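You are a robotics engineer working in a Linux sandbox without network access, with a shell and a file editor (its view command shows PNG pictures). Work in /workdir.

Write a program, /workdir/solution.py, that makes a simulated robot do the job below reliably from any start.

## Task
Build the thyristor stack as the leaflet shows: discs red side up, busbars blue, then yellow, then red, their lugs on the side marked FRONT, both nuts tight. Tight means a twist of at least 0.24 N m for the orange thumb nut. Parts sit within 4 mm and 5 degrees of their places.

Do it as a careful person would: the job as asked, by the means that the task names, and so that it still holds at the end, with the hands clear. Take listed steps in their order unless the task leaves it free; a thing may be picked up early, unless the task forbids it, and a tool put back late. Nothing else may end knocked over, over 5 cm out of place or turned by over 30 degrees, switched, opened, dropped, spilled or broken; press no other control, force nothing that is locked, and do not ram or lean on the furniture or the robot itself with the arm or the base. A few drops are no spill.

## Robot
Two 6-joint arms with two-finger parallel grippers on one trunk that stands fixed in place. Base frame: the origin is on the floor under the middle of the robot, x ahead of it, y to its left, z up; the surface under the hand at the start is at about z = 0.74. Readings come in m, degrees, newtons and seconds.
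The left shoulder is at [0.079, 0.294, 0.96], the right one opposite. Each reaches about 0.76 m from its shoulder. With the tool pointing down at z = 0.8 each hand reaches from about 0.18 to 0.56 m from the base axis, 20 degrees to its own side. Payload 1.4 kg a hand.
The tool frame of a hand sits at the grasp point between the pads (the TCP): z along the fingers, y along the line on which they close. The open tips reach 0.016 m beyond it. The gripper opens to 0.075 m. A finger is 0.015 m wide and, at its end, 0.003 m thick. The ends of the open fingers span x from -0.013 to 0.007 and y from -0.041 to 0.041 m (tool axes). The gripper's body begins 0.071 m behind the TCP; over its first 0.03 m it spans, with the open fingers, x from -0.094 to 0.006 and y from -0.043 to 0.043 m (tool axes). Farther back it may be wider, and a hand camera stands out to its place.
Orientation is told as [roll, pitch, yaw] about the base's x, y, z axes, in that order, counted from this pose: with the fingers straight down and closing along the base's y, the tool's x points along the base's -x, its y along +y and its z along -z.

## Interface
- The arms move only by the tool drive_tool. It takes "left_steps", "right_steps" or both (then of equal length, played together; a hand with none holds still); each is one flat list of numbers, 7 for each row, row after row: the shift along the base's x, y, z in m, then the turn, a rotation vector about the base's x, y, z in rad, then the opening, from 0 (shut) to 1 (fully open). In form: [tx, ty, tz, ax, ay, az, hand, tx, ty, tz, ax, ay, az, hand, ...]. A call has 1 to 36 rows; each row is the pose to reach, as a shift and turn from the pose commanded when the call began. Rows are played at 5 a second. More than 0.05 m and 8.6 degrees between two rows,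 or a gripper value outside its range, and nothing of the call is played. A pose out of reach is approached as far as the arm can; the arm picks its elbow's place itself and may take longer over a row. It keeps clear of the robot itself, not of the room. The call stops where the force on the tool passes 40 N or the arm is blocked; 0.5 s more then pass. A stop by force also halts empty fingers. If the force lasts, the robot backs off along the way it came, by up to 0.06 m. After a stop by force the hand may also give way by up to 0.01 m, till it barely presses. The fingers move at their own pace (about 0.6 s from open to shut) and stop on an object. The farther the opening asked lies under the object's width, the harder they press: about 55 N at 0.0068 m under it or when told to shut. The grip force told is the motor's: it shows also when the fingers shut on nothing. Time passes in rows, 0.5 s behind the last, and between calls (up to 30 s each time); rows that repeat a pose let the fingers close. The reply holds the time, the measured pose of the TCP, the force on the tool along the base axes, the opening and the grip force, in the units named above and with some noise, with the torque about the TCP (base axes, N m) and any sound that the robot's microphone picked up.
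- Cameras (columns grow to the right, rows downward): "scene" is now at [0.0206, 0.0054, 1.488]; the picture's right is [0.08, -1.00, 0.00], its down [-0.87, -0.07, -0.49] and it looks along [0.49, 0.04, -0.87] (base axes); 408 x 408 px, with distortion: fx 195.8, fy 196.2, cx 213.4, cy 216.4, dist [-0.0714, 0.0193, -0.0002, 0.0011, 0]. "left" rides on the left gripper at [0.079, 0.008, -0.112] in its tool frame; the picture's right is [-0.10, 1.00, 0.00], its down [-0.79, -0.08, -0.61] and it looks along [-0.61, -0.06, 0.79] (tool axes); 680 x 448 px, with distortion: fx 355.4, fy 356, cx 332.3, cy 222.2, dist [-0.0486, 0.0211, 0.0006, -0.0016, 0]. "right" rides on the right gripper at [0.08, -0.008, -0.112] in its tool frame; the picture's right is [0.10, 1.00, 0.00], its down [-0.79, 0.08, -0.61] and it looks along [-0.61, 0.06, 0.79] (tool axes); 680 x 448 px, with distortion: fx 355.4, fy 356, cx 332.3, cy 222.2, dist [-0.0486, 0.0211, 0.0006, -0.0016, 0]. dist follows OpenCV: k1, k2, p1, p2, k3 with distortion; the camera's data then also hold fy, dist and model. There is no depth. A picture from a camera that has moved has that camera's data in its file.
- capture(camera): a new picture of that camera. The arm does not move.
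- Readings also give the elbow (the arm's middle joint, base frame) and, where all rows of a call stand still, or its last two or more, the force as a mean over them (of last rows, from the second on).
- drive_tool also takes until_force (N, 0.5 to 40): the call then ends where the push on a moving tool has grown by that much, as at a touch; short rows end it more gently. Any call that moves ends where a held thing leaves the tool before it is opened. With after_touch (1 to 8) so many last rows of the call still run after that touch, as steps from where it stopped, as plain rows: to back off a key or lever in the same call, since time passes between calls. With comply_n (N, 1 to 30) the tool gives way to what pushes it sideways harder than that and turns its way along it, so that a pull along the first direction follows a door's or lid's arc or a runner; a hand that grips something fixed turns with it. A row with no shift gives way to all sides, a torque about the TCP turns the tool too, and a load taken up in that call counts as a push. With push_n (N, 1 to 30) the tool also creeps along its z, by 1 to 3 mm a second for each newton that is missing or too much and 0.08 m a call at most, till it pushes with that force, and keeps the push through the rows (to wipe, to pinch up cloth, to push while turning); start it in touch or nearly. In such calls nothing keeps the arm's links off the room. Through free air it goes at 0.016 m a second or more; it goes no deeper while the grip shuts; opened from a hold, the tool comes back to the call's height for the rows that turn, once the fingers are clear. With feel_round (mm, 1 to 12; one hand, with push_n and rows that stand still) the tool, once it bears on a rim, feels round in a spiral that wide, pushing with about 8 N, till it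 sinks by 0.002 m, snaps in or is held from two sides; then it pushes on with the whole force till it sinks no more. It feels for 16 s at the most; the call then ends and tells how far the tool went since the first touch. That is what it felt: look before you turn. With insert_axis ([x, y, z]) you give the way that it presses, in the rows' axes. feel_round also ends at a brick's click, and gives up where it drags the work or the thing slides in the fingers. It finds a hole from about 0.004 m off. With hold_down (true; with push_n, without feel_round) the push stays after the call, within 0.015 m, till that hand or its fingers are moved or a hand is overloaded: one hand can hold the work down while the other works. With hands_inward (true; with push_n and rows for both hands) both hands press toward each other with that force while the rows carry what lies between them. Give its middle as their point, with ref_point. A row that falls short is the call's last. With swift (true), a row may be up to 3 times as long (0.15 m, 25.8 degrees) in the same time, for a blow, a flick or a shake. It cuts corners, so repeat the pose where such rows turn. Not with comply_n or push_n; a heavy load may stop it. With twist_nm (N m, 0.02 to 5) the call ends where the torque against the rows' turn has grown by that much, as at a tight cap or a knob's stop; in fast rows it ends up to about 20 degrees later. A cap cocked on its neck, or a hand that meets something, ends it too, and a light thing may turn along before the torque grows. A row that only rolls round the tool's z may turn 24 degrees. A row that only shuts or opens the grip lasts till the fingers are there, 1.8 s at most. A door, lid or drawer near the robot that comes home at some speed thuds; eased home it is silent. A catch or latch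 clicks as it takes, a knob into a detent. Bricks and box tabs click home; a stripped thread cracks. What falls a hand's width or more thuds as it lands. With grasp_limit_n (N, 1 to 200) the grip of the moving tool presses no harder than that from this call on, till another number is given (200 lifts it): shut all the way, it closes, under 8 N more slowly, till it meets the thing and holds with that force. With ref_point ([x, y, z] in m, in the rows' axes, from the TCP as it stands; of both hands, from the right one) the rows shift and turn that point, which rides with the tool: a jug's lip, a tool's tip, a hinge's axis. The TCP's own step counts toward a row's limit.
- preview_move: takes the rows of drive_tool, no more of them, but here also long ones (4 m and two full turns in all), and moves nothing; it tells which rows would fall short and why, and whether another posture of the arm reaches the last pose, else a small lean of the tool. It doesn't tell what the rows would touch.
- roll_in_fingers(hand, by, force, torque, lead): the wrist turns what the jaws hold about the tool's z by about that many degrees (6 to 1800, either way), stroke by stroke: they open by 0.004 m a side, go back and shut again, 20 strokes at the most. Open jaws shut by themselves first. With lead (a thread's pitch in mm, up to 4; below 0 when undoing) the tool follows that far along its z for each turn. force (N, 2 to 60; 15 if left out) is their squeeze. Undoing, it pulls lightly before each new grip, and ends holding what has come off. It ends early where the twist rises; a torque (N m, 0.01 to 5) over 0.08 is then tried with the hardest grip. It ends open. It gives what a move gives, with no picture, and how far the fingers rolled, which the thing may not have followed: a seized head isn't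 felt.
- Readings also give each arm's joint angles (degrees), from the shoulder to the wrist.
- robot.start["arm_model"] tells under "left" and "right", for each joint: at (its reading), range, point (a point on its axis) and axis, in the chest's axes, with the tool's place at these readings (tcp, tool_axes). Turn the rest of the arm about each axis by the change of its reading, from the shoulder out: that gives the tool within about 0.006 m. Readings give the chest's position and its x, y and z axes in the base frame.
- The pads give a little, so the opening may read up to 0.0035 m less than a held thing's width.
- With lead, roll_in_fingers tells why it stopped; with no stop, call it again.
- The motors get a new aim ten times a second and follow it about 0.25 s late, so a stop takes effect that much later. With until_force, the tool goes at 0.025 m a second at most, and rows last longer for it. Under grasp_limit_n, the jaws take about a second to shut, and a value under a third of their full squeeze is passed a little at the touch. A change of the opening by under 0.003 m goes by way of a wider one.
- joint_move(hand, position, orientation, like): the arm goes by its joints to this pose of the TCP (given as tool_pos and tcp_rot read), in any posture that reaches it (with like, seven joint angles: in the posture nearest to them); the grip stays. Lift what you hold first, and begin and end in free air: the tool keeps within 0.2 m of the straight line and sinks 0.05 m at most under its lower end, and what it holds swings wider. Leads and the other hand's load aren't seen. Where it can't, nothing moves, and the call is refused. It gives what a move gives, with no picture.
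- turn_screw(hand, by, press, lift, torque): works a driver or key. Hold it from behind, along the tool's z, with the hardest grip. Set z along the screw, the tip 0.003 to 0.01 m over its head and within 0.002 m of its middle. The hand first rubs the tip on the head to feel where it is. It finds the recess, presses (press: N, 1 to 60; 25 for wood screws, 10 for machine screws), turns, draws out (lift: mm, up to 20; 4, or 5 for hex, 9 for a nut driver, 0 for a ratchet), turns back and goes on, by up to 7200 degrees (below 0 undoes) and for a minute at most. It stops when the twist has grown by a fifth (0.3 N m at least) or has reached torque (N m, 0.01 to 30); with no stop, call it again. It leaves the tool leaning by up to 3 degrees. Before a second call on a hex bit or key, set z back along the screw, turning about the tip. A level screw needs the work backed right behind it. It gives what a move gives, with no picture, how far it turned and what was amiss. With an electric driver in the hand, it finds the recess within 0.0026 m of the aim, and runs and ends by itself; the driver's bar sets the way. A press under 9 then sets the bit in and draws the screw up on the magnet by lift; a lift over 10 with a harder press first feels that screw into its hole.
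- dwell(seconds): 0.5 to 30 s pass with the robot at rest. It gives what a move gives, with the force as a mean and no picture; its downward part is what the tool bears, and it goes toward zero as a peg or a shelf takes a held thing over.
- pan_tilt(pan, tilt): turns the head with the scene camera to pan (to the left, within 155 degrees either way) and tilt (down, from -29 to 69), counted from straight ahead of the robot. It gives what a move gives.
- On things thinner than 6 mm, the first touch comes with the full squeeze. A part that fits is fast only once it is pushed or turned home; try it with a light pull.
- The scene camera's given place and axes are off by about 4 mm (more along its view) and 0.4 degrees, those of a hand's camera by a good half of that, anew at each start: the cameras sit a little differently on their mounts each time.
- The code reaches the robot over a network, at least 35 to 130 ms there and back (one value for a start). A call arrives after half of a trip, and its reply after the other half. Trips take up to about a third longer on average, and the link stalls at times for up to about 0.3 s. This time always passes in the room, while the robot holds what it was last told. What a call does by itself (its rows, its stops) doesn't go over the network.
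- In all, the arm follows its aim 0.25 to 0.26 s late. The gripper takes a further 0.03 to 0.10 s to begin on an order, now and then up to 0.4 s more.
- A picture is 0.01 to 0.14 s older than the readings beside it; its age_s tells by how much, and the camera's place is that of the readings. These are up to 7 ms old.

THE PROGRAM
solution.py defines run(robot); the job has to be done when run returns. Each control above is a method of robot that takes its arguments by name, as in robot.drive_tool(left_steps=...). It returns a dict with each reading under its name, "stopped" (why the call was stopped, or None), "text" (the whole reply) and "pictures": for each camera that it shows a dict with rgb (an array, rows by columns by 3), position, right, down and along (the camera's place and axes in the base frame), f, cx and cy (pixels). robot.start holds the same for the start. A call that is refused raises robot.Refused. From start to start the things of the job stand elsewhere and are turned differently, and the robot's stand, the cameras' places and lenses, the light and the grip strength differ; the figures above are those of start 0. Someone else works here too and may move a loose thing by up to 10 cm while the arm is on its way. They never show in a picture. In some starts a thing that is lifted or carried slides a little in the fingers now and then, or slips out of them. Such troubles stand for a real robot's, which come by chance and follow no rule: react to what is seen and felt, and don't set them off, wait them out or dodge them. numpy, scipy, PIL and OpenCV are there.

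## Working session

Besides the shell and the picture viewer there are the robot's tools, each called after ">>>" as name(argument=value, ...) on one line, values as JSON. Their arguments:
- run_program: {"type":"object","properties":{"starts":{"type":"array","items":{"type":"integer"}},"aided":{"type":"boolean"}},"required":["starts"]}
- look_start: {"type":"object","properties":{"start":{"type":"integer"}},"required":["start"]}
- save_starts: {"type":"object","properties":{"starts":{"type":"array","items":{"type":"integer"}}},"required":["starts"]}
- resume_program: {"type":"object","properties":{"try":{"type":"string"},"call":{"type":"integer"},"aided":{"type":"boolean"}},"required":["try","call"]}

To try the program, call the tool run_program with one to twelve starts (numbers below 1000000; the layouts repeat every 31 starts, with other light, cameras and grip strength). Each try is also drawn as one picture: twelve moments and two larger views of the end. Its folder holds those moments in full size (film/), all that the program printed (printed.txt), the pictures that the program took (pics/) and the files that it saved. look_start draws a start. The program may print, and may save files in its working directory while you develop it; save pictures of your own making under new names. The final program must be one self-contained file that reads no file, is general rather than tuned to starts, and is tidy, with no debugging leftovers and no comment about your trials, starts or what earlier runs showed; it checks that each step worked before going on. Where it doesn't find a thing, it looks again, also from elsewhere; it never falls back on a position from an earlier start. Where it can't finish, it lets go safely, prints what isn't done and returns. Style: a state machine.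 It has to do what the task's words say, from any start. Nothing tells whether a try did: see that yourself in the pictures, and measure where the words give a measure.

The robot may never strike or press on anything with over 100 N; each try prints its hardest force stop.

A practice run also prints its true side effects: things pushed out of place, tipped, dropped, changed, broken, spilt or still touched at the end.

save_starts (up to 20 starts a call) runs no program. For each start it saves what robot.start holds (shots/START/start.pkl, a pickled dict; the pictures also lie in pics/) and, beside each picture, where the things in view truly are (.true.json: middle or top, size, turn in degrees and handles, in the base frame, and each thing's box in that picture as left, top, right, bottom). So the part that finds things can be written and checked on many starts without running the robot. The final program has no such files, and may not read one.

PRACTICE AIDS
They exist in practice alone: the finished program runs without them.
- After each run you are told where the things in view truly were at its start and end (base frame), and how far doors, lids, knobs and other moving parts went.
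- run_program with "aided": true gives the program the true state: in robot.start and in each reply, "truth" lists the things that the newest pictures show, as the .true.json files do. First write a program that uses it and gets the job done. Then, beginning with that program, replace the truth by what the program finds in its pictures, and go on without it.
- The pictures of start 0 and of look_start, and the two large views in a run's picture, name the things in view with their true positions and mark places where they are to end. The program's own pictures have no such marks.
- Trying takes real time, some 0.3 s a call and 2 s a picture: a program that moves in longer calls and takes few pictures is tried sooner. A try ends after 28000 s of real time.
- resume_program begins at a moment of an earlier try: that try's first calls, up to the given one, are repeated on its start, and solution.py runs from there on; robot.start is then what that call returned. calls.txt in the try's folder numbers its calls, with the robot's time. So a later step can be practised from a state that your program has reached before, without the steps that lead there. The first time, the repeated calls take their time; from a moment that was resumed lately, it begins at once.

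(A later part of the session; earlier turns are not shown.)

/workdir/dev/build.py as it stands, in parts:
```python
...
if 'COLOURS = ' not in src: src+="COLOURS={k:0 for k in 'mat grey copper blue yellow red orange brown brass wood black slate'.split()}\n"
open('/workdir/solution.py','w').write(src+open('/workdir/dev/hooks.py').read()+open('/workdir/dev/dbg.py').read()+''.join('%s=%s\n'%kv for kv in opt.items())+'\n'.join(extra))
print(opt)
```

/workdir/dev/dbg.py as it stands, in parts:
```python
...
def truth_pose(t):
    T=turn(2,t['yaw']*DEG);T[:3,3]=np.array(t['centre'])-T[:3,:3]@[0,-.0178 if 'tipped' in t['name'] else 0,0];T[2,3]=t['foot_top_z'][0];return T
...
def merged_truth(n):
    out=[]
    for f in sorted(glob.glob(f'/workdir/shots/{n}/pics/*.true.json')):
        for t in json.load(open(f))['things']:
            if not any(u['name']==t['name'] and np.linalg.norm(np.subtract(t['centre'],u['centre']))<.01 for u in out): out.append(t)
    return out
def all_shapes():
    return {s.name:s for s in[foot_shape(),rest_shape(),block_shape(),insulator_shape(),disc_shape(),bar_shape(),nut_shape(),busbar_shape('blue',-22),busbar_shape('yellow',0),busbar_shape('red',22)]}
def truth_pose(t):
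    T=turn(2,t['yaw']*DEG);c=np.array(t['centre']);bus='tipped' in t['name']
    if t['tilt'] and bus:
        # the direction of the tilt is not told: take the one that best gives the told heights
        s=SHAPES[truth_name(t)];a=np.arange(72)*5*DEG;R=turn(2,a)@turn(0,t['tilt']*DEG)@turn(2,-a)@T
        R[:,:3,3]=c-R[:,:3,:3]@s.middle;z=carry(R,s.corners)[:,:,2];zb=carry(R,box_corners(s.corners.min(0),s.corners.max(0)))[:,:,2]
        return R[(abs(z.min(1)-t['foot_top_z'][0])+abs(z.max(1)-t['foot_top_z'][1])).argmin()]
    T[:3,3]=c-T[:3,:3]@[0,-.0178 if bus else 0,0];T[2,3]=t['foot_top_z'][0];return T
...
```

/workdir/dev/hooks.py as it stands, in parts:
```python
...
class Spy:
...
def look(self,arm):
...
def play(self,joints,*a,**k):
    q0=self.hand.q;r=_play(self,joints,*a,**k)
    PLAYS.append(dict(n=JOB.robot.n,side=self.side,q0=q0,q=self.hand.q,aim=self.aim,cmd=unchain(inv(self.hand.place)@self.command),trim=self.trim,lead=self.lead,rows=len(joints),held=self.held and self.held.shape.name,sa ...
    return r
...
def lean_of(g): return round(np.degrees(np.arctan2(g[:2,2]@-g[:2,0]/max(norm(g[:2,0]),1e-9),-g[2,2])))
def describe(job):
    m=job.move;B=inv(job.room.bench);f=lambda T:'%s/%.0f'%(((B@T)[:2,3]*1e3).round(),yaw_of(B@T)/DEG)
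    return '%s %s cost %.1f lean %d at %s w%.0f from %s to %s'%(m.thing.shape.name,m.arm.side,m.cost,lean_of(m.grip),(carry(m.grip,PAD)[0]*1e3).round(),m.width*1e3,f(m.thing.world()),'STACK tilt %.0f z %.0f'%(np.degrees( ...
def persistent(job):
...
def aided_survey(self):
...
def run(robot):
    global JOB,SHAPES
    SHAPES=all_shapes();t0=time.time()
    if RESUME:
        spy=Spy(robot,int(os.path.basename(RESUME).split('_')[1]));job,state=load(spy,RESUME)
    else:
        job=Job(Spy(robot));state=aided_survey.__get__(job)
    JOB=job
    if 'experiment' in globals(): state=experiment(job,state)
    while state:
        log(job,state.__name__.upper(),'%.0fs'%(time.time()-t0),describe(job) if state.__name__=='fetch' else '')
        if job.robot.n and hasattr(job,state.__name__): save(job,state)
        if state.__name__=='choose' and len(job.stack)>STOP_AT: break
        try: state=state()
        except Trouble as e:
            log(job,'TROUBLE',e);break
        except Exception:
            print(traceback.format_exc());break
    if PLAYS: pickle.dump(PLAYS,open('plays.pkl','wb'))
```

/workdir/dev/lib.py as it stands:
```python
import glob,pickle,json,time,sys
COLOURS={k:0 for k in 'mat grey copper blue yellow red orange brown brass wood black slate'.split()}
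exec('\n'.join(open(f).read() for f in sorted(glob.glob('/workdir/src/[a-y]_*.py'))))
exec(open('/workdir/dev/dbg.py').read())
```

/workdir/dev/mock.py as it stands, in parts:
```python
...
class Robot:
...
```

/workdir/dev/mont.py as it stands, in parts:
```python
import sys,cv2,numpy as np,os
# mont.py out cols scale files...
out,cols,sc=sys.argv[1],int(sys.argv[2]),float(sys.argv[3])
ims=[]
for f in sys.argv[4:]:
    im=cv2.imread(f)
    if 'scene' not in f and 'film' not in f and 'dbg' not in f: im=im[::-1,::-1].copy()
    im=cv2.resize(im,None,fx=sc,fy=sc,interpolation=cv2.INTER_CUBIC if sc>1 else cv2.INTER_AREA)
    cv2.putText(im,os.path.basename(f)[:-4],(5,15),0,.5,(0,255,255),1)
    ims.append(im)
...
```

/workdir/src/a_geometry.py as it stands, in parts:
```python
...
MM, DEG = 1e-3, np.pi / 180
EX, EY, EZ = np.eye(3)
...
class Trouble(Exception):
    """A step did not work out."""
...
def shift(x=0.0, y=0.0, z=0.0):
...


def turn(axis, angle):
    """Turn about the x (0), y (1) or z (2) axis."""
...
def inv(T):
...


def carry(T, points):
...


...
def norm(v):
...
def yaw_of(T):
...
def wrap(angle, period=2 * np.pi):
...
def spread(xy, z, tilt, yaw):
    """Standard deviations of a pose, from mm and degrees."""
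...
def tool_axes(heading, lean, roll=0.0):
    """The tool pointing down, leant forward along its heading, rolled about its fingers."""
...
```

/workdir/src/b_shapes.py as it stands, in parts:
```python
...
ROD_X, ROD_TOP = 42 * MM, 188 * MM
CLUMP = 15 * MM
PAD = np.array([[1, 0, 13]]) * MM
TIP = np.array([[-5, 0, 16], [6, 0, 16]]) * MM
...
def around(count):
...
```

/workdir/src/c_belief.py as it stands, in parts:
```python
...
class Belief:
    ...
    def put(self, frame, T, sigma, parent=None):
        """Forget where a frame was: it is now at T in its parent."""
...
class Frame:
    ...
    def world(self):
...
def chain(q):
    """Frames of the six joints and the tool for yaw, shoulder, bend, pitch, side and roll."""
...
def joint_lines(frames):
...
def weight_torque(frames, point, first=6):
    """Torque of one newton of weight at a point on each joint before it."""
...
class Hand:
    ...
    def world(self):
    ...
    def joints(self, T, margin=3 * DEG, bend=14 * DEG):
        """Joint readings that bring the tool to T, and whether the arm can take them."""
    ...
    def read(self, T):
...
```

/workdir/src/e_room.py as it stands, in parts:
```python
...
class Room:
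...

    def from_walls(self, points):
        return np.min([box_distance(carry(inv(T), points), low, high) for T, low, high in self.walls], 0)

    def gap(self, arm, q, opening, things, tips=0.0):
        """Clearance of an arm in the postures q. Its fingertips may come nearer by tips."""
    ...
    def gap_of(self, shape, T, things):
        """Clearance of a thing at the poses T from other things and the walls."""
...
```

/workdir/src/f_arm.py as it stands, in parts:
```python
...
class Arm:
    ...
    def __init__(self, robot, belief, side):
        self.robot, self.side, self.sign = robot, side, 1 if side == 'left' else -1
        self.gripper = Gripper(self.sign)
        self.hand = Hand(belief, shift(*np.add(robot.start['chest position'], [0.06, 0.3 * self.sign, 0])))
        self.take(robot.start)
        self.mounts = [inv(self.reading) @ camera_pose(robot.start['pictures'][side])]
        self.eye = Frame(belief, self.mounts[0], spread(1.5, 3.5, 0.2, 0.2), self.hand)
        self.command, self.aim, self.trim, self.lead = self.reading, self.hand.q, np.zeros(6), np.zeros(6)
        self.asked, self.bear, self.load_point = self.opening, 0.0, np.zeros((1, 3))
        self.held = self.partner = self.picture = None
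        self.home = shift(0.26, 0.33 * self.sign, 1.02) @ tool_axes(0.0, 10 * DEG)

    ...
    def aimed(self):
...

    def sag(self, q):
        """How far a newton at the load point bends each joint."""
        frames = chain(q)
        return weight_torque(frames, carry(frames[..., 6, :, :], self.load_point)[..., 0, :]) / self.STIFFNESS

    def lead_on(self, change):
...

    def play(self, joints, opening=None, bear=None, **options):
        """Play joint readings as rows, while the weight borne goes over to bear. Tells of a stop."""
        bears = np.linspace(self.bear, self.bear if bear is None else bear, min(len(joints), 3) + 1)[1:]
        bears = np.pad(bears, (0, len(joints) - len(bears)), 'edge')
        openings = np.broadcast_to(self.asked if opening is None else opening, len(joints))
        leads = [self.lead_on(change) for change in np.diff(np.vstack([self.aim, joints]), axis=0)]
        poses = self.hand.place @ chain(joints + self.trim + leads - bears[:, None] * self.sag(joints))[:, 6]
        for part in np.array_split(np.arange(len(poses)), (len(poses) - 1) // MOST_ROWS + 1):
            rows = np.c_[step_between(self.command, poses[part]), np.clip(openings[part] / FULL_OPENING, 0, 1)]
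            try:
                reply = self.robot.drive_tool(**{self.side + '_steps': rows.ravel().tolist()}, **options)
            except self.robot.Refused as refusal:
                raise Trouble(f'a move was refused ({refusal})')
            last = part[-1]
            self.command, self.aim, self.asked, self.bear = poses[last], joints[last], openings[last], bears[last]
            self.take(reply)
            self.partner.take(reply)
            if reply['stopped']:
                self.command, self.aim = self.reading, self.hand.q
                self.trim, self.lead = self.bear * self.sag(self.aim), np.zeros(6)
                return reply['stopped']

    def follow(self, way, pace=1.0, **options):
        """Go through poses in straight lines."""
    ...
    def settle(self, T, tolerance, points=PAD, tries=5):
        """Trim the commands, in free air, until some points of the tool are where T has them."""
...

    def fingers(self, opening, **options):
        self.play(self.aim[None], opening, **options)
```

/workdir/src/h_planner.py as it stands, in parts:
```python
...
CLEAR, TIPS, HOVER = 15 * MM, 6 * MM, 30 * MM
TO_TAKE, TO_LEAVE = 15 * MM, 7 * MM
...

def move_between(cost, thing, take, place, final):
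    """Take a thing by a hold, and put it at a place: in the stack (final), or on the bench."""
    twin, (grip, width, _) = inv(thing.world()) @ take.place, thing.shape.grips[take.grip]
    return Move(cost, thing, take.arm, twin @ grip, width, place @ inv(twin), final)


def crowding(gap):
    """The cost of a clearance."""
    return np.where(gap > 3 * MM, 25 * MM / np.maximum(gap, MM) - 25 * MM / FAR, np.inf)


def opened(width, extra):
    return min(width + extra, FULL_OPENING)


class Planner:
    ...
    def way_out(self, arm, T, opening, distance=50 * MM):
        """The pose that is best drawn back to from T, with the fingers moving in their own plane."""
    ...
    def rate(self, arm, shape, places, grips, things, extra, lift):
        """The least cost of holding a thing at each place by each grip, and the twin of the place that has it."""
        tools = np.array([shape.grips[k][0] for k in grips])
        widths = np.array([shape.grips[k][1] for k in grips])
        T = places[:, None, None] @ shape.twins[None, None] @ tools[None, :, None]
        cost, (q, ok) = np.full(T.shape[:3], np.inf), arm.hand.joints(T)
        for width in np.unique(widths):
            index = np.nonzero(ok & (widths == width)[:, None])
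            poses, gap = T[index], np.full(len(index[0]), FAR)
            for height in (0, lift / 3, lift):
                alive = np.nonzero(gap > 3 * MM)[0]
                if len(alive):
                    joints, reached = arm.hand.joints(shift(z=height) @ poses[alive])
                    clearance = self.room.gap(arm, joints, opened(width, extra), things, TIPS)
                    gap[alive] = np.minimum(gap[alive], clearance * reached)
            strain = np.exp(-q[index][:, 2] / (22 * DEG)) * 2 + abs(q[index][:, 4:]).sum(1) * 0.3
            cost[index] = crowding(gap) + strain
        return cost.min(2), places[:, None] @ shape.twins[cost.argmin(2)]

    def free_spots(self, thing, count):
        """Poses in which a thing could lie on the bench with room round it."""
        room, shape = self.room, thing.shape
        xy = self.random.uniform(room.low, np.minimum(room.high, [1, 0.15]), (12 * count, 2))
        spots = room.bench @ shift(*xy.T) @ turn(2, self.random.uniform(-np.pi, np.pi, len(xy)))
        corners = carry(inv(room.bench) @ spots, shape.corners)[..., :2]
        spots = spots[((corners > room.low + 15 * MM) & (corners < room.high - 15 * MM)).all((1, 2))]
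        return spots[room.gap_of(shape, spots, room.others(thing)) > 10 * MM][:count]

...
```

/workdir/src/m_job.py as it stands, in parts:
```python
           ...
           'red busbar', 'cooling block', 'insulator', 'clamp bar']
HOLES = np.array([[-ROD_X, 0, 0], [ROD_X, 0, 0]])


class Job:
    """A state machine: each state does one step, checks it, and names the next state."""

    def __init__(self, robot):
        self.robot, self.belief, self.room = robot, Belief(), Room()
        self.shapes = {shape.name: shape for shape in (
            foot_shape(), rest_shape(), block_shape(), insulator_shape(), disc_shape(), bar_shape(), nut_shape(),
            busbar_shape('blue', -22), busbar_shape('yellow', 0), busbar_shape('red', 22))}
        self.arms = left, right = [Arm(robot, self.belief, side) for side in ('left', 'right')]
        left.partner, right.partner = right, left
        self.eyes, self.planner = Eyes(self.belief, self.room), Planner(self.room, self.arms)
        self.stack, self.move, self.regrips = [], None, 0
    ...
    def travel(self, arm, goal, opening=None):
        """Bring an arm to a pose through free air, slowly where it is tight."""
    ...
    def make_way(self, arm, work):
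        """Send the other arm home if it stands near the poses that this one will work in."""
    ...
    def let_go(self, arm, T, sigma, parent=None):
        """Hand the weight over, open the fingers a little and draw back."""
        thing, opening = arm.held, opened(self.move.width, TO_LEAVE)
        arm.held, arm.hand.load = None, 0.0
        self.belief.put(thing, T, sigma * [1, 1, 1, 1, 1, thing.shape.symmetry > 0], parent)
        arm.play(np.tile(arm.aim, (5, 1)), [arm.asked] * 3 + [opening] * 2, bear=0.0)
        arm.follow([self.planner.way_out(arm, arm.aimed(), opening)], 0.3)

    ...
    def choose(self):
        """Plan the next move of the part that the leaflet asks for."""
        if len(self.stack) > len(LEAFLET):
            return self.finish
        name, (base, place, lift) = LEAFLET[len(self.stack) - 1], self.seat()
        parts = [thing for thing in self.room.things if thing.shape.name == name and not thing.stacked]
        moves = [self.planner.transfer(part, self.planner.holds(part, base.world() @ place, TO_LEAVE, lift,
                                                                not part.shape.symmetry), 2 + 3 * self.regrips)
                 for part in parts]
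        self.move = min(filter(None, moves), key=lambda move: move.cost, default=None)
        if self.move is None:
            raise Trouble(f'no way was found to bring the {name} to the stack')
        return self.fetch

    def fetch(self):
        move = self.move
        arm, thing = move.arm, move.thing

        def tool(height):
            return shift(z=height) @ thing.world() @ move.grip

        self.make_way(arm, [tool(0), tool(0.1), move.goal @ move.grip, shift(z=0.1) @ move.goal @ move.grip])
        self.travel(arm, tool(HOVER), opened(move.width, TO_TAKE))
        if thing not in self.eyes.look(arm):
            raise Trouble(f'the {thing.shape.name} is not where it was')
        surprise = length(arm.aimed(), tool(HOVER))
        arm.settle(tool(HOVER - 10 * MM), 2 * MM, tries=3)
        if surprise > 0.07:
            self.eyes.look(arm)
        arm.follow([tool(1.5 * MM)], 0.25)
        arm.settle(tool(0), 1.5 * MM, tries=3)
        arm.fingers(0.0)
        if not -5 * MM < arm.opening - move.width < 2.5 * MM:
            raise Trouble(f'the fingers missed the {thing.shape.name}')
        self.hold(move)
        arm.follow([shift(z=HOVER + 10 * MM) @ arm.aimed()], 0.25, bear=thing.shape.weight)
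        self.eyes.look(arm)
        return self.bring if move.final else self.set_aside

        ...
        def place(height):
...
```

View /workdir/start0/pics/000_scene.png

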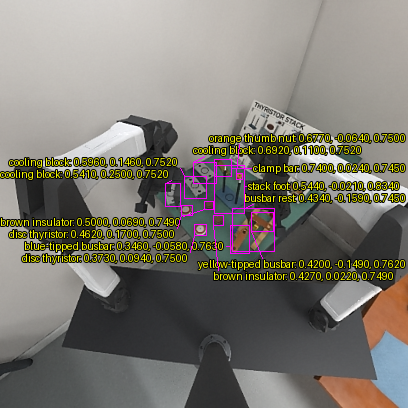

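```bash
cd /workdir; ls runs/011_start0 | head -80; cat runs/011_start0/printed.txt | tail -70; cat > dev/t12.py <<'E'
exec(open('/workdir/dev/lib.py').read())
SHAPES=all_shapes()
import matplotlib
E
python3 -c "import matplotlib" ; python3 - <<'E'
exec(open('/workdir/dev/lib.py').read())
SHAPES=all_shapes()
for n in range(31):
    tr=merged_truth(n)
    f=[t for t in tr if t['name']=='stack foot']
    F=truth_pose(f[0]) if f else shift(.544,-.021,.74)@turn(2,-135*DEG)
    s='%2d foot %s '%(n,(F[:2,3]*1e3).round())
    for name in('cooling block','clamp bar','orange thumb nut'):
        s+=name[:4]+' '+' '.join('(%d,%d/%d)'%(*((inv(F)@truth_pose(t))[:2,3]*1e3),wrap(yaw_of(inv(F)@truth_pose(t)),np.pi)/DEG) for t in sorted([t for t in tr if t['name']==name],key=lambda t:(inv(F)@truth_pose(t))[1,3]))+' '
    print(s)
E
```

```text
calls.txt
ck_016_choose.pkl
ck_016_fetch.pkl
ck_026_set_aside.pkl
ck_034_choose.pkl
ck_034_fetch.pkl
ck_044_bring.pkl
ck_047_lower.pkl
ck_071_check.pkl
ck_073_choose.pkl
ck_073_fetch.pkl
ck_085_bring.pkl
ck_087_lower.pkl
ck_106_check.pkl
ck_108_choose.pkl
ck_108_fetch.pkl
ck_119_set_aside.pkl
ck_129_choose.pkl
ck_129_fetch.pkl
ck_140_bring.pkl
ck_143_lower.pkl
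ck_157_check.pkl
ck_159_choose.pkl
ck_159_fetch.pkl
ck_170_bring.pkl
ck_173_lower.pkl
dbg_005.jpg
dbg_007.jpg
dbg_009.jpg
dbg_012.jpg
dbg_014.jpg
dbg_016.jpg
dbg_018.jpg
dbg_020.jpg
dbg_026.jpg
dbg_028.jpg
dbg_034.jpg
dbg_036.jpg
dbg_040.jpg
dbg_044.jpg
dbg_048.jpg
dbg_049.jpg
dbg_056.jpg
dbg_057.jpg
dbg_067.jpg
dbg_068.jpg
dbg_072.jpg
dbg_073.jpg
dbg_078.jpg
dbg_081.jpg
dbg_085.jpg
dbg_088.jpg
dbg_089.jpg
dbg_091.jpg
dbg_092.jpg
dbg_107.jpg
dbg_108.jpg
dbg_111.jpg
dbg_114.jpg
dbg_119.jpg
dbg_122.jpg
dbg_129.jpg
dbg_133.jpg
dbg_135.jpg
dbg_140.jpg
dbg_144.jpg
dbg_145.jpg
dbg_148.jpg
dbg_149.jpg
dbg_158.jpg
dbg_159.jpg
dbg_162.jpg
dbg_164.jpg
dbg_170.jpg
dbg_174.jpg
dbg_175.jpg
dbg_178.jpg
dbg_179.jpg
dbg_188.jpg
dbg_189.jpg
#122  look l seen 4 innov 0.7  | cool 0.78/93/3 true-est [0.72 0.86 0.07] tilt 1 inhand [ 0.33 -0.06  0.52  0.06 -0.08  0.01]
#123  follow l 1 miss [-2.3  -0.95 -1.  ] dq [ 0.29  0.07  0.11  0.01  0.13 -0.02]
#124  settle l 2 calls miss 1.7 trim [-0.16  0.33  0.13 -0.24 -0.22  0.26]
#125  follow l 1 miss [-0.3   0.2   3.51] dq [ 0.07 -0.43 -0.29  0.84 -0.05  0.12]
#128  follow l 1 miss [ 1.42 -2.57 -6.33] dq [-0.12  0.68  0.58 -0.77 -0.23  0.12]
#129  look l seen 4 innov 0.3  | cool 0.86/94/6 true-est [0.99 0.39 0.67] tilt 0
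#129 CHOOSE 258s 
#129 FETCH 259s cooling block right cost 5.6 lean 56 at [-48.   0.  10.] w56 from [ 160. -179.]/-158 to STACK
#130  follow l 1 miss [ 1.81  1.35 -2.38] dq [-0.13  0.08  0.49 -0.3  -0.64  0.38]
#131  follow r 1 miss [-0.49  0.72  1.42] dq [-0.04 -0.35 -0.2   0.48 -0.22  0.22]
#131  settle r 0 calls miss 1.7 trim [0. 0. 0. 0. 0. 0.]
#132  follow r 1 miss [-0.09  0.48  1.69] dq [-0.   -0.68 -0.04  0.75 -0.18  0.04]
#133  look r seen 8 innov 2.0 disc!0.64/47/4 insu!0.68/65/21 | cool 0.70/81/3 true-est [1.02 0.26 0.56] tilt 0
#134  settle r 1 calls miss 2.1 trim [-0.03  0.6   0.08 -0.7   0.14 -0.02]
#135  look r seen 10 innov 0.8  | cool 0.60/81/3 true-est [1.23 0.19 0.53] tilt 0
#136  follow r 1 miss [ 2.51 -0.38 -1.86] dq [-0.09  0.32  0.25 -0.13  0.22 -0.09]
#137  settle r 1 calls miss 0.9 trim [ 0.05  0.35 -0.12 -0.6  -0.03  0.05]
#139  follow r 1 miss [ 1.3  -0.01 -2.8 ] dq [ 0.07  0.6   0.1  -0.35 -0.18 -0.07]
#140  look r seen 10 innov 0.6  | cool 0.91/22/0 true-est [ 0.63 -0.63  0.81] tilt 1 inhand [-0.96  0.02  0.93  0.13 -0.29 -0.01]
#140 BRING 276s 
#141  follow l 1 miss [ 2.15 -1.56 -2.13] dq [ 0.03 -0.08  0.41  0.11 -0.63  0.06]
#142  follow r 2 miss [-0.59 -0.2  -0.74] dq [-0.01  0.11  0.17 -0.4   0.35 -0.35]
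#142  settle r 0 calls miss 1.0 trim [ 0.05  0.35 -0.12 -0.6  -0.03  0.05]
#143  follow r 1 miss [-0.38  0.76 -0.92] dq [-0.15  0.17  0.06 -0.29  0.32 -0.23]
#143 LOWER 289s 
#144  look l seen 9 innov 0.6  | cool 0.56/25/1 true-est [ 2.65 -1.34 -1.21] tilt 0 inhand [-1.18  0.08  0.88  0.2  -0.08  0.06]
#145  look r seen 5 innov 1.1  | cool 0.91/22/2 true-est [ 1.66 -1.68 -0.6 ] tilt 0 inhand [-1.03 -0.14  1.03  0.19 -0.25 -0.11]
#146  follow r 1 miss [-1.21  1.19  1.63] dq [-0.17  0.07 -0.22 -0.17  0.37 -0.21]
#147  settle r 2 calls miss 1.6 trim [ 0.19  0.29  0.05 -0.46 -0.33  0.22]
#148  look l seen 9 innov 0.1  | cool 0.80/60/7 true-est [ 1.26 -1.11  0.55] tilt 0 inhand [-1.14  0.15  0.97  0.14 -0.19  0.16]
#149  look r seen 5 innov 0.8  | cool 0.86/22/0 true-est [ 1.77 -1.37  0.13] tilt 0 inhand [-1.39  0.06  0.83  0.14 -0.14  0.11]
#151  settle r 2 calls miss 1.1 trim [ 0.23  0.38 -0.13 -0.27 -0.46  0.12]
#152  follow r 1 miss [-0.34  0.24  0.7 ] dq [-0.05  0.06 -0.27  0.32  0.14 -0.01]
#153  follow r 1 miss [-0.16 -0.07 -0.13] dq [ 0.01  0.08 -0.16  0.24 -0.01  0.06]
#154  follow r 1 miss [-1.06 -0.09  1.76] dq [ 0.13 -0.17 -0.08  0.05 -0.27  0.1 ]
#157  follow r 1 miss [-0.43 -0.6  -4.56] dq [ 0.28  0.81 -0.22 -0.31 -0.64  0.37]
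#157 CHECK 316s 
#158  look r seen 12 innov 0.9 insu!0.43/37/2 | cool 0.74/27/2 true-est [ 0.14 -2.42 -0.64] tilt 0
#159  look l seen 8 innov 0.1  | cool 0.82/92/20 true-est [ 1.23 -0.46 -0.06] tilt 0
#159 CHOOSE 320s 
#159 FETCH 320s disc left cost 8.7 lean 56 at [0. 0. 8.] w48 from [  38. -203.]/-79 to STACK
#160  follow r 1 miss [-1.3   0.91 -1.92] dq [ 0.37  0.32  0.24 -0.53 -0.24  0.37]
#161  follow l 1 miss [1.16 0.73 0.27] dq [-0.25 -0.06 -0.16  0.21  0.19 -0.12]
#162  look l seen 11 innov 1.2 disc!0.62/65/22 thum!0.42/24/0 insu!0.57/54/10 | disc 0.56/62/2 true-est [ 1.1   0.36 -0.07] tilt 0
#163  follow l 1 miss [ 0.95 -0.87 -0.85] dq [-0.23  0.09  0.15 -0.16  0.26  0.02]
#163  settle l 1 calls miss 1.6 trim [-0.16  0.33  0.13 -0.24 -0.22  0.26]
#164  look l seen 12 innov 0.5 disc!0.68/65/7 insu!0.56/54/1 | disc 0.55/62/1 true-est [ 1.09  0.33 -0.1 ] tilt 0
#165  follow l 1 miss [ 1.43 -2.92 -1.99] dq [-0.1   0.12  0.38 -0.15 -0.1   0.22]
#167  settle l 2 calls miss 1.4 trim [ 0.14  0.33 -0.12 -0.25 -0.08 -0.02]
#169  follow l 1 miss [ 0.55 -1.46 -3.98] dq [ 0.03  0.64 -0.15  0.23 -0.13 -0.05]
#170  look l seen 8 innov 0.8 cool!0.49/77/1 disc!0.60/63/1 | disc 0.79/43/0 true-est [ 1.09 -0.5  -0.53] tilt 1 inhand [ 0.7   0.12 -0.66  0.37 -0.69 -0.01]
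#170 BRING 340s 
#171  follow r 1 miss [ 1.13  1.39 -0.48] dq [-0.04 -0.05  0.17 -0.09 -0.58  0.44]
#172  follow l 1 miss [ 0.86 -1.55 -2.38] dq [-0.09  0.06  0.23  0.03  0.14 -0.23]
#172  settle l 0 calls miss 3.0 trim [ 0.14  0.33 -0.12 -0.25 -0.08 -0.02]
#173  follow l 1 miss [-1.56 -2.8  -1.88] dq [ 0.26 -0.12  0.34  0.26 -0.2   0.22]
#173 LOWER 352s 
#174  look r seen 7 innov 1.3  | disc 0.76/29/1 true-est [ 5.45  1.   -1.2 ] tilt 3 inhand [ 3.19 -4.61  0.1   1.51 -1.18  0.  ]
#175  look l seen 9 innov 0.8  | disc 0.74/43/26 true-est [ 2.05 -0.1  -1.58] tilt 3 inhand [ 1.69 -0.61  0.08  0.44  0.7   0.02]
#176  follow l 1 miss [-1.49 -1.94 -1.96] dq [ 0.13 -0.    0.26  0.14  0.36 -0.37]
#177  settle l 2 calls miss 1.2 trim [ 0.03  0.33 -0.32 -0.36 -0.37  0.27]
#178  look r seen 7 innov 0.4  | disc 0.93/28/1 true-est [ 2.09  0.05 -1.69] tilt 0 inhand [ 1.84 -0.63  0.11  0.36  0.69  0.02]
#179  look l seen 9 innov 0.2  | disc 0.79/43/3 true-est [ 1.9   0.16 -1.57] tilt 0 inhand [ 1.61 -0.48 -0.06  0.3   0.55  0.02]
#184  settle l 5 calls miss 2.8 trim [-0.25  0.77 -0.17 -0.25 -0.48  0.13]
#185  follow l 1 miss [-1.2   5.27  9.99] dq [-0.03 -0.62  0.02 -1.33  0.05  0.03]
#186  wiggle 2.0 [-5.93 -1.4  10.21 -0.57  1.87 -0.03] -> [-7.29 -1.6  10.08 -0.78  2.28 -0.1 ]
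#187  wiggle 4.0 [-7.29 -1.6  10.08 -0.78  2.28 -0.1 ] -> [-8.4  -1.22  9.62 -0.83  2.48 -0.33]
#188  look r seen 7 innov 0.5  | disc 0.77/30/3 true-est [ 1.34  0.93 -0.6 ] tilt 3 inhand [ 1.85 -0.5  -0.04  0.29  0.58  0.02]
#189  look l seen 6 innov 0.8 cool!0.57/80/1 insu!0.59/27/6 | disc 0.84/43/2 true-est [ 1.36  1.   -0.38] tilt 3 inhand [ 1.66 -0.42 -0.1   0.26  0.57  0.02]
#189 TROUBLE the disc does not go down
 0 foot [544. -21.] cool (-189,-193/-22) (-154,-81/-6) (-197,12/-2) clam (-170,106/-13) oran (57,115/22) (-63,124/72) 
 1 foot [544. -21.] cool (-154,-174/-13) (-195,-81/-4) (-172,-1/0) clam (-149,120/-9) oran (22,84/-19) (-48,101/83) 
 2 foot [544. -21.] cool (-207,-190/-33) (-125,-82/2) (-176,-2/6) clam (-193,78/-10) oran (48,90/11) (-12,124/-21) 
 3 foot [544. -21.] cool (-183,-193/-2) (-211,-92/-6) (-210,-2/11) clam (-164,90/-15) oran (-12,79/20) (-48,148/-40) 
 4 foot [544. -21.] cool (-178,-181/0) (-195,-81/9) (-165,12/-2) clam (-137,89/13) oran (53,108/27) (-38,125/6) 
 5 foot [544. -21.] cool (-178,-184/23) (-171,-89/0) (-185,-12/6) clam (-191,95/16) oran (-41,91/-83) (68,98/55) 
 6 foot [ 474. -163.] cool (-176,-175/-2) (-133,-85/2) (-151,1/0) clam (-194,94/7) oran (31,81/9) (-74,109/9) 
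 7 foot [ 509. -127.] cool (-198,-183/2) (-141,-87/9) (-194,6/-2) clam (-170,99/2) oran (51,84/-20) (-73,96/-9) 
 8 foot [544. -92.] cool (-205,-200/5) (-161,-86/-4) (-161,9/-6) clam (-183,96/-10) oran (85,103/-50) (-7,125/-29) 
 9 foot [509. -56.] cool (-149,-180/2) (-144,-93/-2) (-169,5/4) clam (-162,120/11) oran (10,125/-50) (-50,135/-31) 
10 foot [509. -57.] cool (-190,-178/6) (-162,-89/2) (-149,2/-6) clam (-173,106/-10) oran (75,98/-50) (-77,108/-11) 
11 foot [544. -21.] cool (-193,-168/6) (-171,-89/0) (-182,-8/-11) clam (-185,74/6) oran (45,126/23) (-27,140/40) 
12 foot [544. -21.] cool (-164,-191/-11) (-185,-98/6) (-146,-3/7) clam (-138,89/0) oran (-25,98/15) (39,98/0) 
13 foot [544. -21.] cool (-171,-188/-4) (-102,-101/15) (-173,-2/11) clam (-147,132/0) oran (-126,81/11) (13,126/-22) 
14 foot [509. -56.] cool (-149,-198/-4) (-122,-81/-1) (-180,7/-10) clam (-171,75/0) oran (65,79/13) (-32,110/18) 
15 foot [544. -21.] cool (-194,-177/11) (-169,-24/18) (-146,135/2) clam (-161,66/6) oran (-9,94/-86) (55,120/22) 
16 foot [544. -21.] cool (-196,-192/0) (-159,-83/-6) (-162,8/6) clam (-174,106/15) oran (41,98/-59) (-55,115/2) 
17 foot [544. -21.] cool (-161,-173/13) (-105,-85/0) (-156,7/-6) clam (-171,93/18) oran (31,98/20) (-45,104/33) 
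18 foot [474. -92.] cool (-185,-175/-6) (-151,-82/0) (-137,7/2) clam (-190,80/13) oran (-71,91/-27) (55,127/-6) 
19 foot [474. -92.] cool (-189,-182/13) (-195,-97/-2) (-140,-4/-2) clam (-142,130/9) oran (-131,63/21) (60,86/-54) 
20 foot [ 509. -127.] cool (-173,-178/-13) (-190,-84/-13) (-136,10/0) clam (-171,120/-4) oran (47,103/-35) (-58,136/27) 
21 foot [544. -21.] cool (-144,-178/6) (-147,-91/-6) (-207,-2/-13) clam (-170,101/13) oran (62,108/-13) (-43,115/-28) 
22 foot [580.  14.] cool (-164,-177/-8) (-154,-84/-4) (-167,0/-4) clam (-172,83/2) oran (-1,93/9) (-61,95/-19) 
23 foot [544. -21.] cool (-154,-181/-19) (-164,-78/-4) (-166,7/-10) clam (-145,142/13) oran (-43,94/-10) (20,116/18) 
24 foot [544. -21.] cool (-148,-200/2) (-200,-99/6) (-161,-10/-2) clam (-132,125/49) oran (-47,96/16) (14,135/-2) 
25 foot [544. -92.] cool (-209,-185/-29) (-190,-86/4) (-155,5/2) clam (-150,147/-9) oran (54,88/27) (-52,138/0) 
26 foot [544. -21.] cool (-193,-185/6) (-197,-84/-9) (-155,1/-4) clam (-101,165/13) oran (-96,79/-63) (29,98/6) 
27 foot [474. -92.] cool (-178,-191/16) (-182,-83/-6) (-166,6/-10) clam (-141,111/-2) oran (-36,89/26) (85,94/-24) 
28 foot [509. -56.] cool (-172,-164/-2) (-156,-82/0) (-190,14/2) clam (-164,125/27) oran (-50,86/24) (78,96/27) 
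29 foot [509. -57.] cool (-175,-181/-13) (-161,-87/6) (-211,-4/5) clam (-166,84/20) oran (-26,76/-9) (38,103/-27) 
30 foot [474. -92.] cool (-156,-186/-27) (-199,-84/-2) (-190,8/0) clam (-140,71/-1) oran (-49,80/0) (38,104/-40) Traceback (most recent call last):
  File "<string>", line 1, in <module>
    import matplotlib
ModuleNotFoundError: No module named 'matplotlib'
```

```bash
cd /workdir; rm -f a.png b.png m.png m2.png dbg_00*.png; ls runs/011_start0/pics | head -20; python3 dev/mont.py m.png 2 0.9 $(ls runs/011_start0/pics/*_left.png | sed -n 2,3p) $(ls runs/011_start0/pics/*_right.png | sed -n '2p;4p'); cat dev/e2.py; sed -n 1,12p runs/011_start0/calls.txt | cut -c1-150
```

```text
000_left.json
000_left.png
000_right.json
000_right.png
000_scene.json
000_scene.png
004_scene.json
004_scene.png
006_left.json
006_left.png
009_left.json
009_left.png
011_left.json
011_left.png
015_right.json
015_right.png
018_right.json
018_right.png
020_right.json
020_right.png
def run(robot):
    np.set_printoptions(precision=2,suppress=True,linewidth=200)
    L=Arm(robot,'left'); A=Arm(robot,'right')
    L.go([0.26,0.24,1.0],tool(-20,10))
    A.go([0.45,-0.1,1.0],tool(40,45),hold=3)
    q0,_=A.K.ik(A.p,A.R)
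    def step(dq,rows=1):
        p,R=A.K.fk(q0+np.radians(dq))
        row=[float(x) for x in list(p-A.p)+list(logR(R@A.R.T))+[1]]
        r=robot.drive_tool(right_steps=row*rows);A.p,A.R=p,R
        q,_=A.K.ik(np.array(r['right_tool_pos']),rpy2R(r['right_tcp_rot']),q0)
        print('%.2f'%dq[0],rows,np.degrees(q-q0),r['right_ft_force'],r['right_ft_torque'],r['time'])
        return r
    s=np.array([1,1,1,1,1,1.])
    for v in list(np.arange(0,1.3,.1))+[1.2,1.2]+list(np.arange(1.1,-.7,-.1))+[1.5,1.5,1.5,0,0,0]: r=step(s*v)
    for v in [1,0,1,0]: r=step(s*v,4)
    print(r['text'])
    print(r['right_tool_pos'],r['right_tcp_rot'])
    p=robot.capture(camera='right');print({k:v for k,v in p['pictures']['right'].items() if k!='rgb'},p['text'])
    print(robot.preview_move(right_steps=[.3,0,0,0,0,0,1]))
1 6.3 s drive_tool
2 8.5 s drive_tool
3 8.5 s capture
4 11.7 s drive_tool
5 11.8 s capture
6 13.8 s drive_tool
7 13.9 s capture
8 17.0 s drive_tool
9 17.1 s capture
10 20.2 s drive_tool
11 22.8 s drive_tool
12 22.8 s capture
```

View /workdir/m.png

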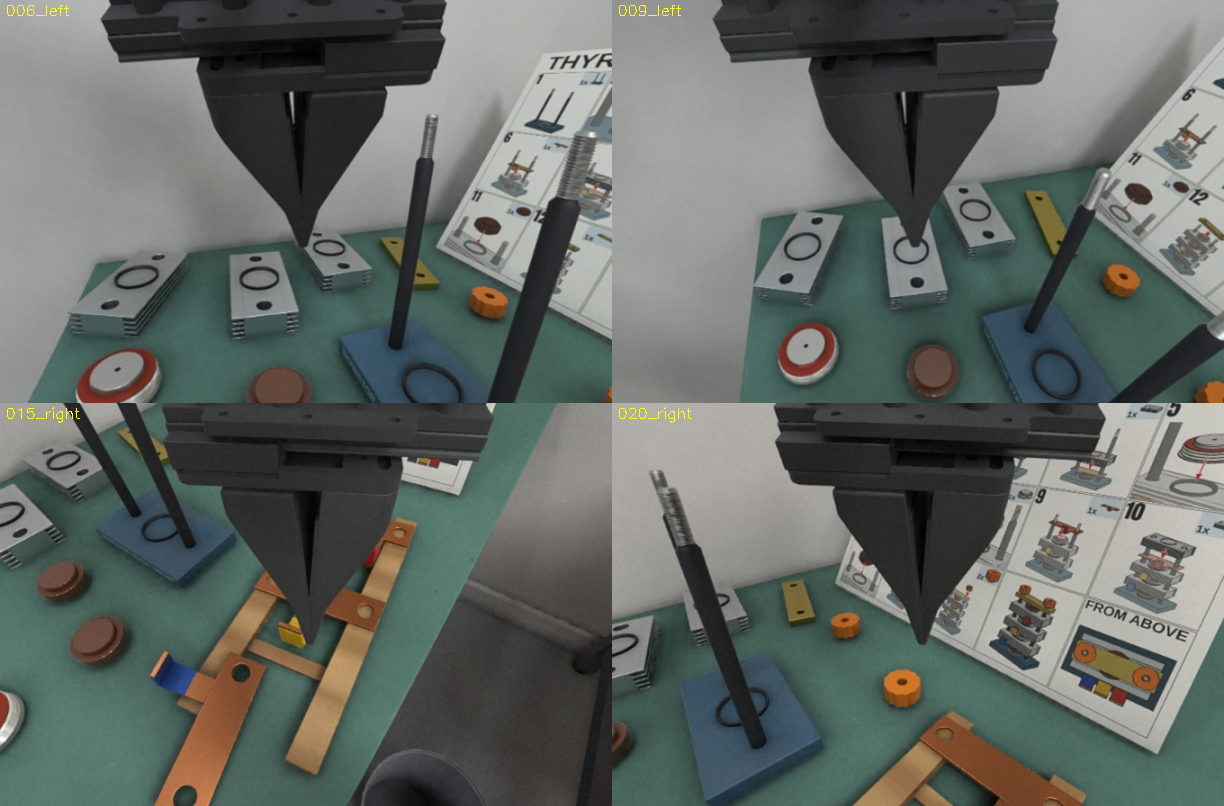

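```bash
cd /workdir; cat > dev/t13.py <<'E'
import sys
args=sys.argv[1:];sys.argv=sys.argv[:1]
exec(open('/workdir/dev/mock.py').read())
SHAPES=all_shapes()
for n in map(int,args):
    JOB=job=Job(Spy(Robot(n)));aided_survey(job);foot=job.stack[0];B=inv(job.room.bench)
    bar=[t for t in job.room.things if t.shape.name=='clamp bar'][0];bar.T=foot.T@shift(z=.1665)
    nuts=[t for t in job.room.things if t.shape.name=='thumb nut']
    for sx in(-1,1):
        nuts[1].T=foot.T@shift(-sx*.042,0,.1765)
        for arm in job.arms:
            s=''
            for g,w,_ in nuts[0].shape.grips:
                T=foot.T@shift(sx*.042,0,.18)@turn(2,np.arange(180)*2*DEG)@g
                q,ok=arm.hand.joints(T);ok&=job.room.gap(arm,q,w+.008,[foot,bar,nuts[1]],TIPS)>.004
                s+=' %d:%d'%(lean_of(g),ok.sum()*2)
            print(n,sx,arm.side,s)
E
python3 dev/t13.py 0 22 6 2>&1 | tail -20
```

```text
0 -1 left  0:0 10:0 20:0 28:0 35:40 40:76 44:92 48:102 52:110 56:116
0 -1 right  0:0 10:0 20:0 28:0 35:0 40:66 44:82 48:94 52:106 56:110
0 1 left  0:0 10:0 20:0 28:0 35:72 40:96 44:106 48:114 52:120 56:124
0 1 right  0:0 10:0 20:62 28:122 35:136 40:142 44:146 48:146 52:148 56:150
22 -1 left  0:0 10:0 20:0 28:0 35:0 40:54 44:78 48:90 52:102 56:106
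22 -1 right  0:0 10:0 20:0 28:0 35:0 40:0 44:0 48:44 52:64 56:80
22 1 left  0:0 10:0 20:0 28:0 35:58 40:86 44:98 48:108 52:114 56:120
22 1 right  0:0 10:0 20:0 28:0 35:84 40:104 44:112 48:120 52:124 56:128
6 -1 left  0:0 10:0 20:0 28:0 35:0 40:20 44:60 48:78 52:90 56:100
6 -1 right  0:18 10:92 20:154 28:160 35:162 40:162 44:160 48:160 52:158 56:158
6 1 left  0:0 10:0 20:0 28:0 35:0 40:0 44:52 48:72 52:88 56:96
6 1 right  0:242 10:232 20:218 28:198 35:188 40:182 44:178 48:174 52:172 56:168
```

```bash
cd /workdir; python3 - <<'E'
import re
def sub(f,a,b,n=1):
    s=open(f).read();assert a in s,(f,a);open(f,'w').write(s.replace(a,b) if n==0 else s.replace(a,b,n))
f='src/f_arm.py'
sub(f,"self.asked, self.bear, self.load_point = self.opening, 0.0, np.zeros((1, 3))","self.asked, self.force, self.load_point = self.opening, np.zeros(3), np.zeros((1, 3))")
sub(f,'''    def sag(self, q):
        """How far a newton at the load point bends each joint."""
        frames = chain(q)
        return weight_torque(frames, carry(frames[..., 6, :, :], self.load_point)[..., 0, :]) / self.STIFFNESS
''','''    def give(self, q, force):
        """How far each joint must be driven past its place to exert a force at the load point."""
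        frames = chain(q)
        places, axes = joint_lines(frames)
        levers = np.cross(axes, carry(frames[..., 6, :, :], self.load_point) - places)
        return (levers * force[..., None, :]).sum(-1) / self.STIFFNESS
''')
sub(f,'''opening=None, bear=None, **options):
        """Play joint readings as rows, while the weight borne goes over to bear. Tells of a stop."""
        bears = np.linspace(self.bear, self.bear if bear is None else bear, min(len(joints), 3) + 1)[1:]
        bears = np.pad(bears, (0, len(joints) - len(bears)), 'edge')
''','''opening=None, force=None, **options):
        """Play joint readings as rows, while what the tool exerts goes over to a force. Tells of a stop."""
        change = 0 * self.force if force is None else force - self.force
        ramp = min(max(3, norm(change) / 0.8), len(joints))
        forces = self.force + np.minimum(np.arange(1, len(joints) + 1) / ramp, 1)[:, None] * change
''')
sub(f,"leads - bears[:, None] * self.sag(joints))","leads + self.give(joints, forces))")
sub(f,"self.asked, self.bear = poses[last], joints[last], openings[last], bears[last]","self.asked, self.force = poses[last], joints[last], openings[last], forces[last]")
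sub(f,"self.bear * self.sag(self.aim)","-self.give(self.aim, self.force)")
sub(f,'''    def fingers(self, opening, **options):
        self.play(self.aim[None], opening, **options)
''','''    def fingers(self, opening, **options):
        self.play(self.aim[None], opening, **options)

    def exert(self, force):
        self.play(np.tile(self.aim, (int(norm(force - self.force) / 0.8) + 3, 1)), force=force)
''')
f='src/m_job.py'
sub(f,"bear=0.0","force=0 * EZ")
sub(f,"bear=thing.shape.weight","force=thing.shape.weight * EZ")
sub(f,"HOLES = np.array([[-ROD_X, 0, 0], [ROD_X, 0, 0]])\n","")
sub('src/b_shapes.py',"CLUMP = 15","HOLES = np.array([[-ROD_X, 0, 0], [ROD_X, 0, 0]])\nCLUMP = 15")
sub('dev/hooks.py',"sag=self.sag(self.aim),bear=self.bear","give=self.give(self.aim,self.force),force=self.force")
sub('dev/mock.py',"bear=None","force=None")
f='src/h_planner.py'
sub(f,"\n\n\ndef move_between","\nHaul = namedtuple('Haul', 'cost thing arm twin tool way')\nTRAIL = 68 * MM\n\n\ndef move_between")
sub(f,"def crowding(gap):",'''def trailed(T, way):
    """Where a thing comes to lie when it is pulled a way along the bench by its hole at +x."""
    bearing = np.arctan2(way[..., 1], way[..., 0])
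    swing = 2 * np.arctan(np.tan(wrap(yaw_of(T) - bearing) / 2) * np.exp(-norm(way) / TRAIL))
    return shift(*(carry(T, HOLES)[1] + way).T) @ turn(2, bearing + swing) @ shift(-ROD_X)


def crowding(gap):''')
s=open(f).read()
s+='''
    def hooks(self, arm, thing, hole):
        """Poses in which the corner of the shut fingertips dips into a hole, with their costs, the best first."""
        count, uniform = 2500, self.random.uniform
        bearing = np.arctan2(*(hole - arm.hand.place[:3, 3])[1::-1])
        roll = uniform(-1, 1, count) * uniform(0, 1.7, count)
        T = tool_axes(bearing + uniform(-0.6, 0.6, count), uniform(25, 72, count) * DEG, roll)
        corners = carry(T, TIP)
        T[:, :3, 3] = hole - 3 * MM * EZ - corners[np.arange(count), corners[..., 2].argmin(1)]
        q, ok = arm.hand.joints(T)
        T, q, roll = T[ok][:400], q[ok][:400], roll[ok][:400]
        if not len(T):
            return []
        cost = crowding(self.room.gap(arm, q, 0.0, self.room.others(thing), TIPS)) + strain(q) + 2 * roll ** 2
        cost[~arm.hand.joints(shift(z=HOVER) @ T)[1]] = np.inf
        return [(cost[n], T[n]) for n in np.argsort(cost)[:3] if cost[n] < np.inf]

    def haul(self, thing):
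        """The best way to pull a thing that no grip reaches to where one does."""
        room, shape, found = self.room, thing.shape, []
        others, bearings = room.others(thing), around(18)
        ways = bearings[:, None] * np.arange(1, 15)[:, None] * 10 * MM
        for twin in shape.twins:
            T = thing.world() @ twin
            hooks = [(cost, arm, tool) for arm in self.arms
                     for cost, tool in self.hooks(arm, thing, carry(T, HOLES)[1] + shape.height * EZ)]
            if not hooks:
                continue
            spots = trailed(T, ways.reshape(-1, 3))
            gaps = room.gap_of(shape, spots, others).reshape(ways.shape[:2])
            free = room.holds_up(shape, spots).reshape(gaps.shape)
            free &= gaps > min(room.gap_of(shape, T[None], others)[0] - 2 * MM, 5 * MM)
            onward = np.full(gaps.shape, np.inf)
            ends = np.logical_and.accumulate(free, 1) & (np.arange(gaps.shape[1]) % 2 == 1)
            grips = np.argsort([cost for _, _, cost in shape.grips])
            if ends.any():
                places = spots[ends.ravel()]
                onward[ends] = 25 * np.min([norm(places[:, :2, 3] - arm.hand.place[:2, 3]) for arm in self.arms], 0)
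                onward[ends] += np.min([np.minimum(self.rate(arm, shape, places, grips[::2], others, TO_TAKE, 0)[0], 8)
                                        for arm in self.arms], (0, 2))
            for cost, arm, tool in hooks:
                q, ok = arm.hand.joints(shift(*ways[free].T) @ tool)
                gap = np.zeros(free.shape)
                gap[free] = ok * room.gap(arm, q, 0.0, others, TIPS)
                total = cost + onward + 8 * norm(ways) + crowding(np.minimum.accumulate(np.minimum(gap, gaps + 5 * MM), 1))
                best = np.unravel_index(total.argmin(), total.shape)
                if total[best] < np.inf:
                    found.append(Haul(total[best], thing, arm, twin, inv(T) @ tool, ways[best]))
        return min(found, key=lambda haul: haul.cost, default=None)
'''
s=s.replace("def opened(width",'''def strain(q):
    """The cost of a posture that is stretched or twisted."""
    return np.exp(-q[:, 2] / (22 * DEG)) * 2 + abs(q[:, 4:]).sum(1) * 0.3


def opened(width''')
s=s.replace('''            strain = np.exp(-q[index][:, 2] / (22 * DEG)) * 2 + abs(q[index][:, 4:]).sum(1) * 0.3
            cost[index] = crowding(gap) + strain
''','''            cost[index] = crowding(gap) + strain(q[index])
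''')
s=s.replace('''        corners = carry(inv(room.bench) @ spots, shape.corners)[..., :2]
        spots = spots[((corners > room.low + 15 * MM) & (corners < room.high - 15 * MM)).all((1, 2))]
''','''        spots = spots[room.holds_up(shape, spots)]
''')
s=s.replace("for height in (0, lift / 3, lift):","for height in sorted({0, lift / 3, lift}):")
open(f,'w').write(s)
sub('src/e_room.py',"    def from_walls(",'''    def holds_up(self, shape, T):
        """Whether a thing at the poses T lies well within the edges of the bench."""
        corners = carry(inv(self.bench) @ T, shape.corners)[..., :2]
        return ((corners > self.low + 15 * MM) & (corners < self.high - 15 * MM)).all((1, 2))

    def from_walls(''')
f='src/m_job.py'
sub(f,'''        if self.move is None:
            raise Trouble(f'no way was found to bring the {name} to the stack')
        return self.fetch
''','''        if self.move:
            return self.fetch
        self.move = min(filter(None, map(self.planner.haul, parts)), key=lambda move: move.cost, default=None)
        if self.move:
            return self.haul
        raise Trouble(f'no way was found to bring the {name} to the stack')

    def haul(self):
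        """Dip the shut fingertips into a hole of a thing that lies too far off, and pull it nearer."""
        _, thing, arm, twin, hook, way = self.move

        def tool(height):
            return shift(z=height) @ thing.world() @ twin @ hook

        self.make_way(arm, [tool(0), shift(*way) @ tool(0.1)])
        self.travel(arm, tool(HOVER), 0.0)
        if thing not in self.eyes.look(arm):
            raise Trouble(f'the {thing.shape.name} is not where it was')
        arm.settle(tool(12 * MM), 2 * MM, tries=3)
        self.eyes.look(arm)
        arm.settle(tool(7 * MM), 1.2 * MM)
        arm.load_point, start = PAD, tool(0)
        arm.follow([start], 0.15)
        arm.exert(-PRESS * EZ)
        before = carry(arm.hand.world(), PAD)[0]
        arm.follow([shift(*way) @ start], 0.15, force=0.6 * (PRESS + thing.shape.weight) * way / norm(way) - PRESS * EZ)
        arm.aim = arm.hand.q
        arm.exert(0 * EZ)
        gone = (carry(arm.hand.world(), PAD)[0] - before) * [1, 1, 0]
        self.belief.put(thing, trailed(thing.world() @ twin, gone) @ inv(twin), spread(8, 0.3, 0.3, 15))
        arm.follow([self.planner.way_out(arm, arm.aimed(), 0.0)], 0.3)
        self.eyes.look(arm)
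        return self.choose
''')
sub(f,"\n\n\nclass Job:","\nPRESS = 4.0\n\n\nclass Job:")
f='dev/hooks.py'
sub(f,"describe(job) if state.__name__=='fetch' else '')","describe(job) if state.__name__ in('fetch','haul') else '')")
sub(f,"    return '%s %s cost %.1f lean","    if isinstance(m,Haul): return '%s %s cost %.1f from %s to %s joints %s'%(m.thing.shape.name,m.arm.side,m.cost,f(m.thing.world()),f(trailed(m.thing.world()@m.twin,m.way)),m.arm.hand.joints(m.thing.world()@m.twin@m.tool)[0]/DEG)\n    return '%s %s cost %.1f lean")
sub('dev/mock.py',"'DRAG'","'HAUL'")
E
python3 dev/build.py; (python3 dev/mock.py 0 15 23 > /tmp/m1.txt 2>&1 & python3 dev/mock.py 22 6 13 > /tmp/m2.txt 2>&1; wait); cat /tmp/m1.txt /tmp/m2.txt | cut -c1-170
```

```text
{'RESUME': 'None', 'STOP_AT': '99', 'VERBOSE': '0'}
Still running in the background as job /tmp/bash_jobs.1000/8d43a43b4317 (pid 3092).
```

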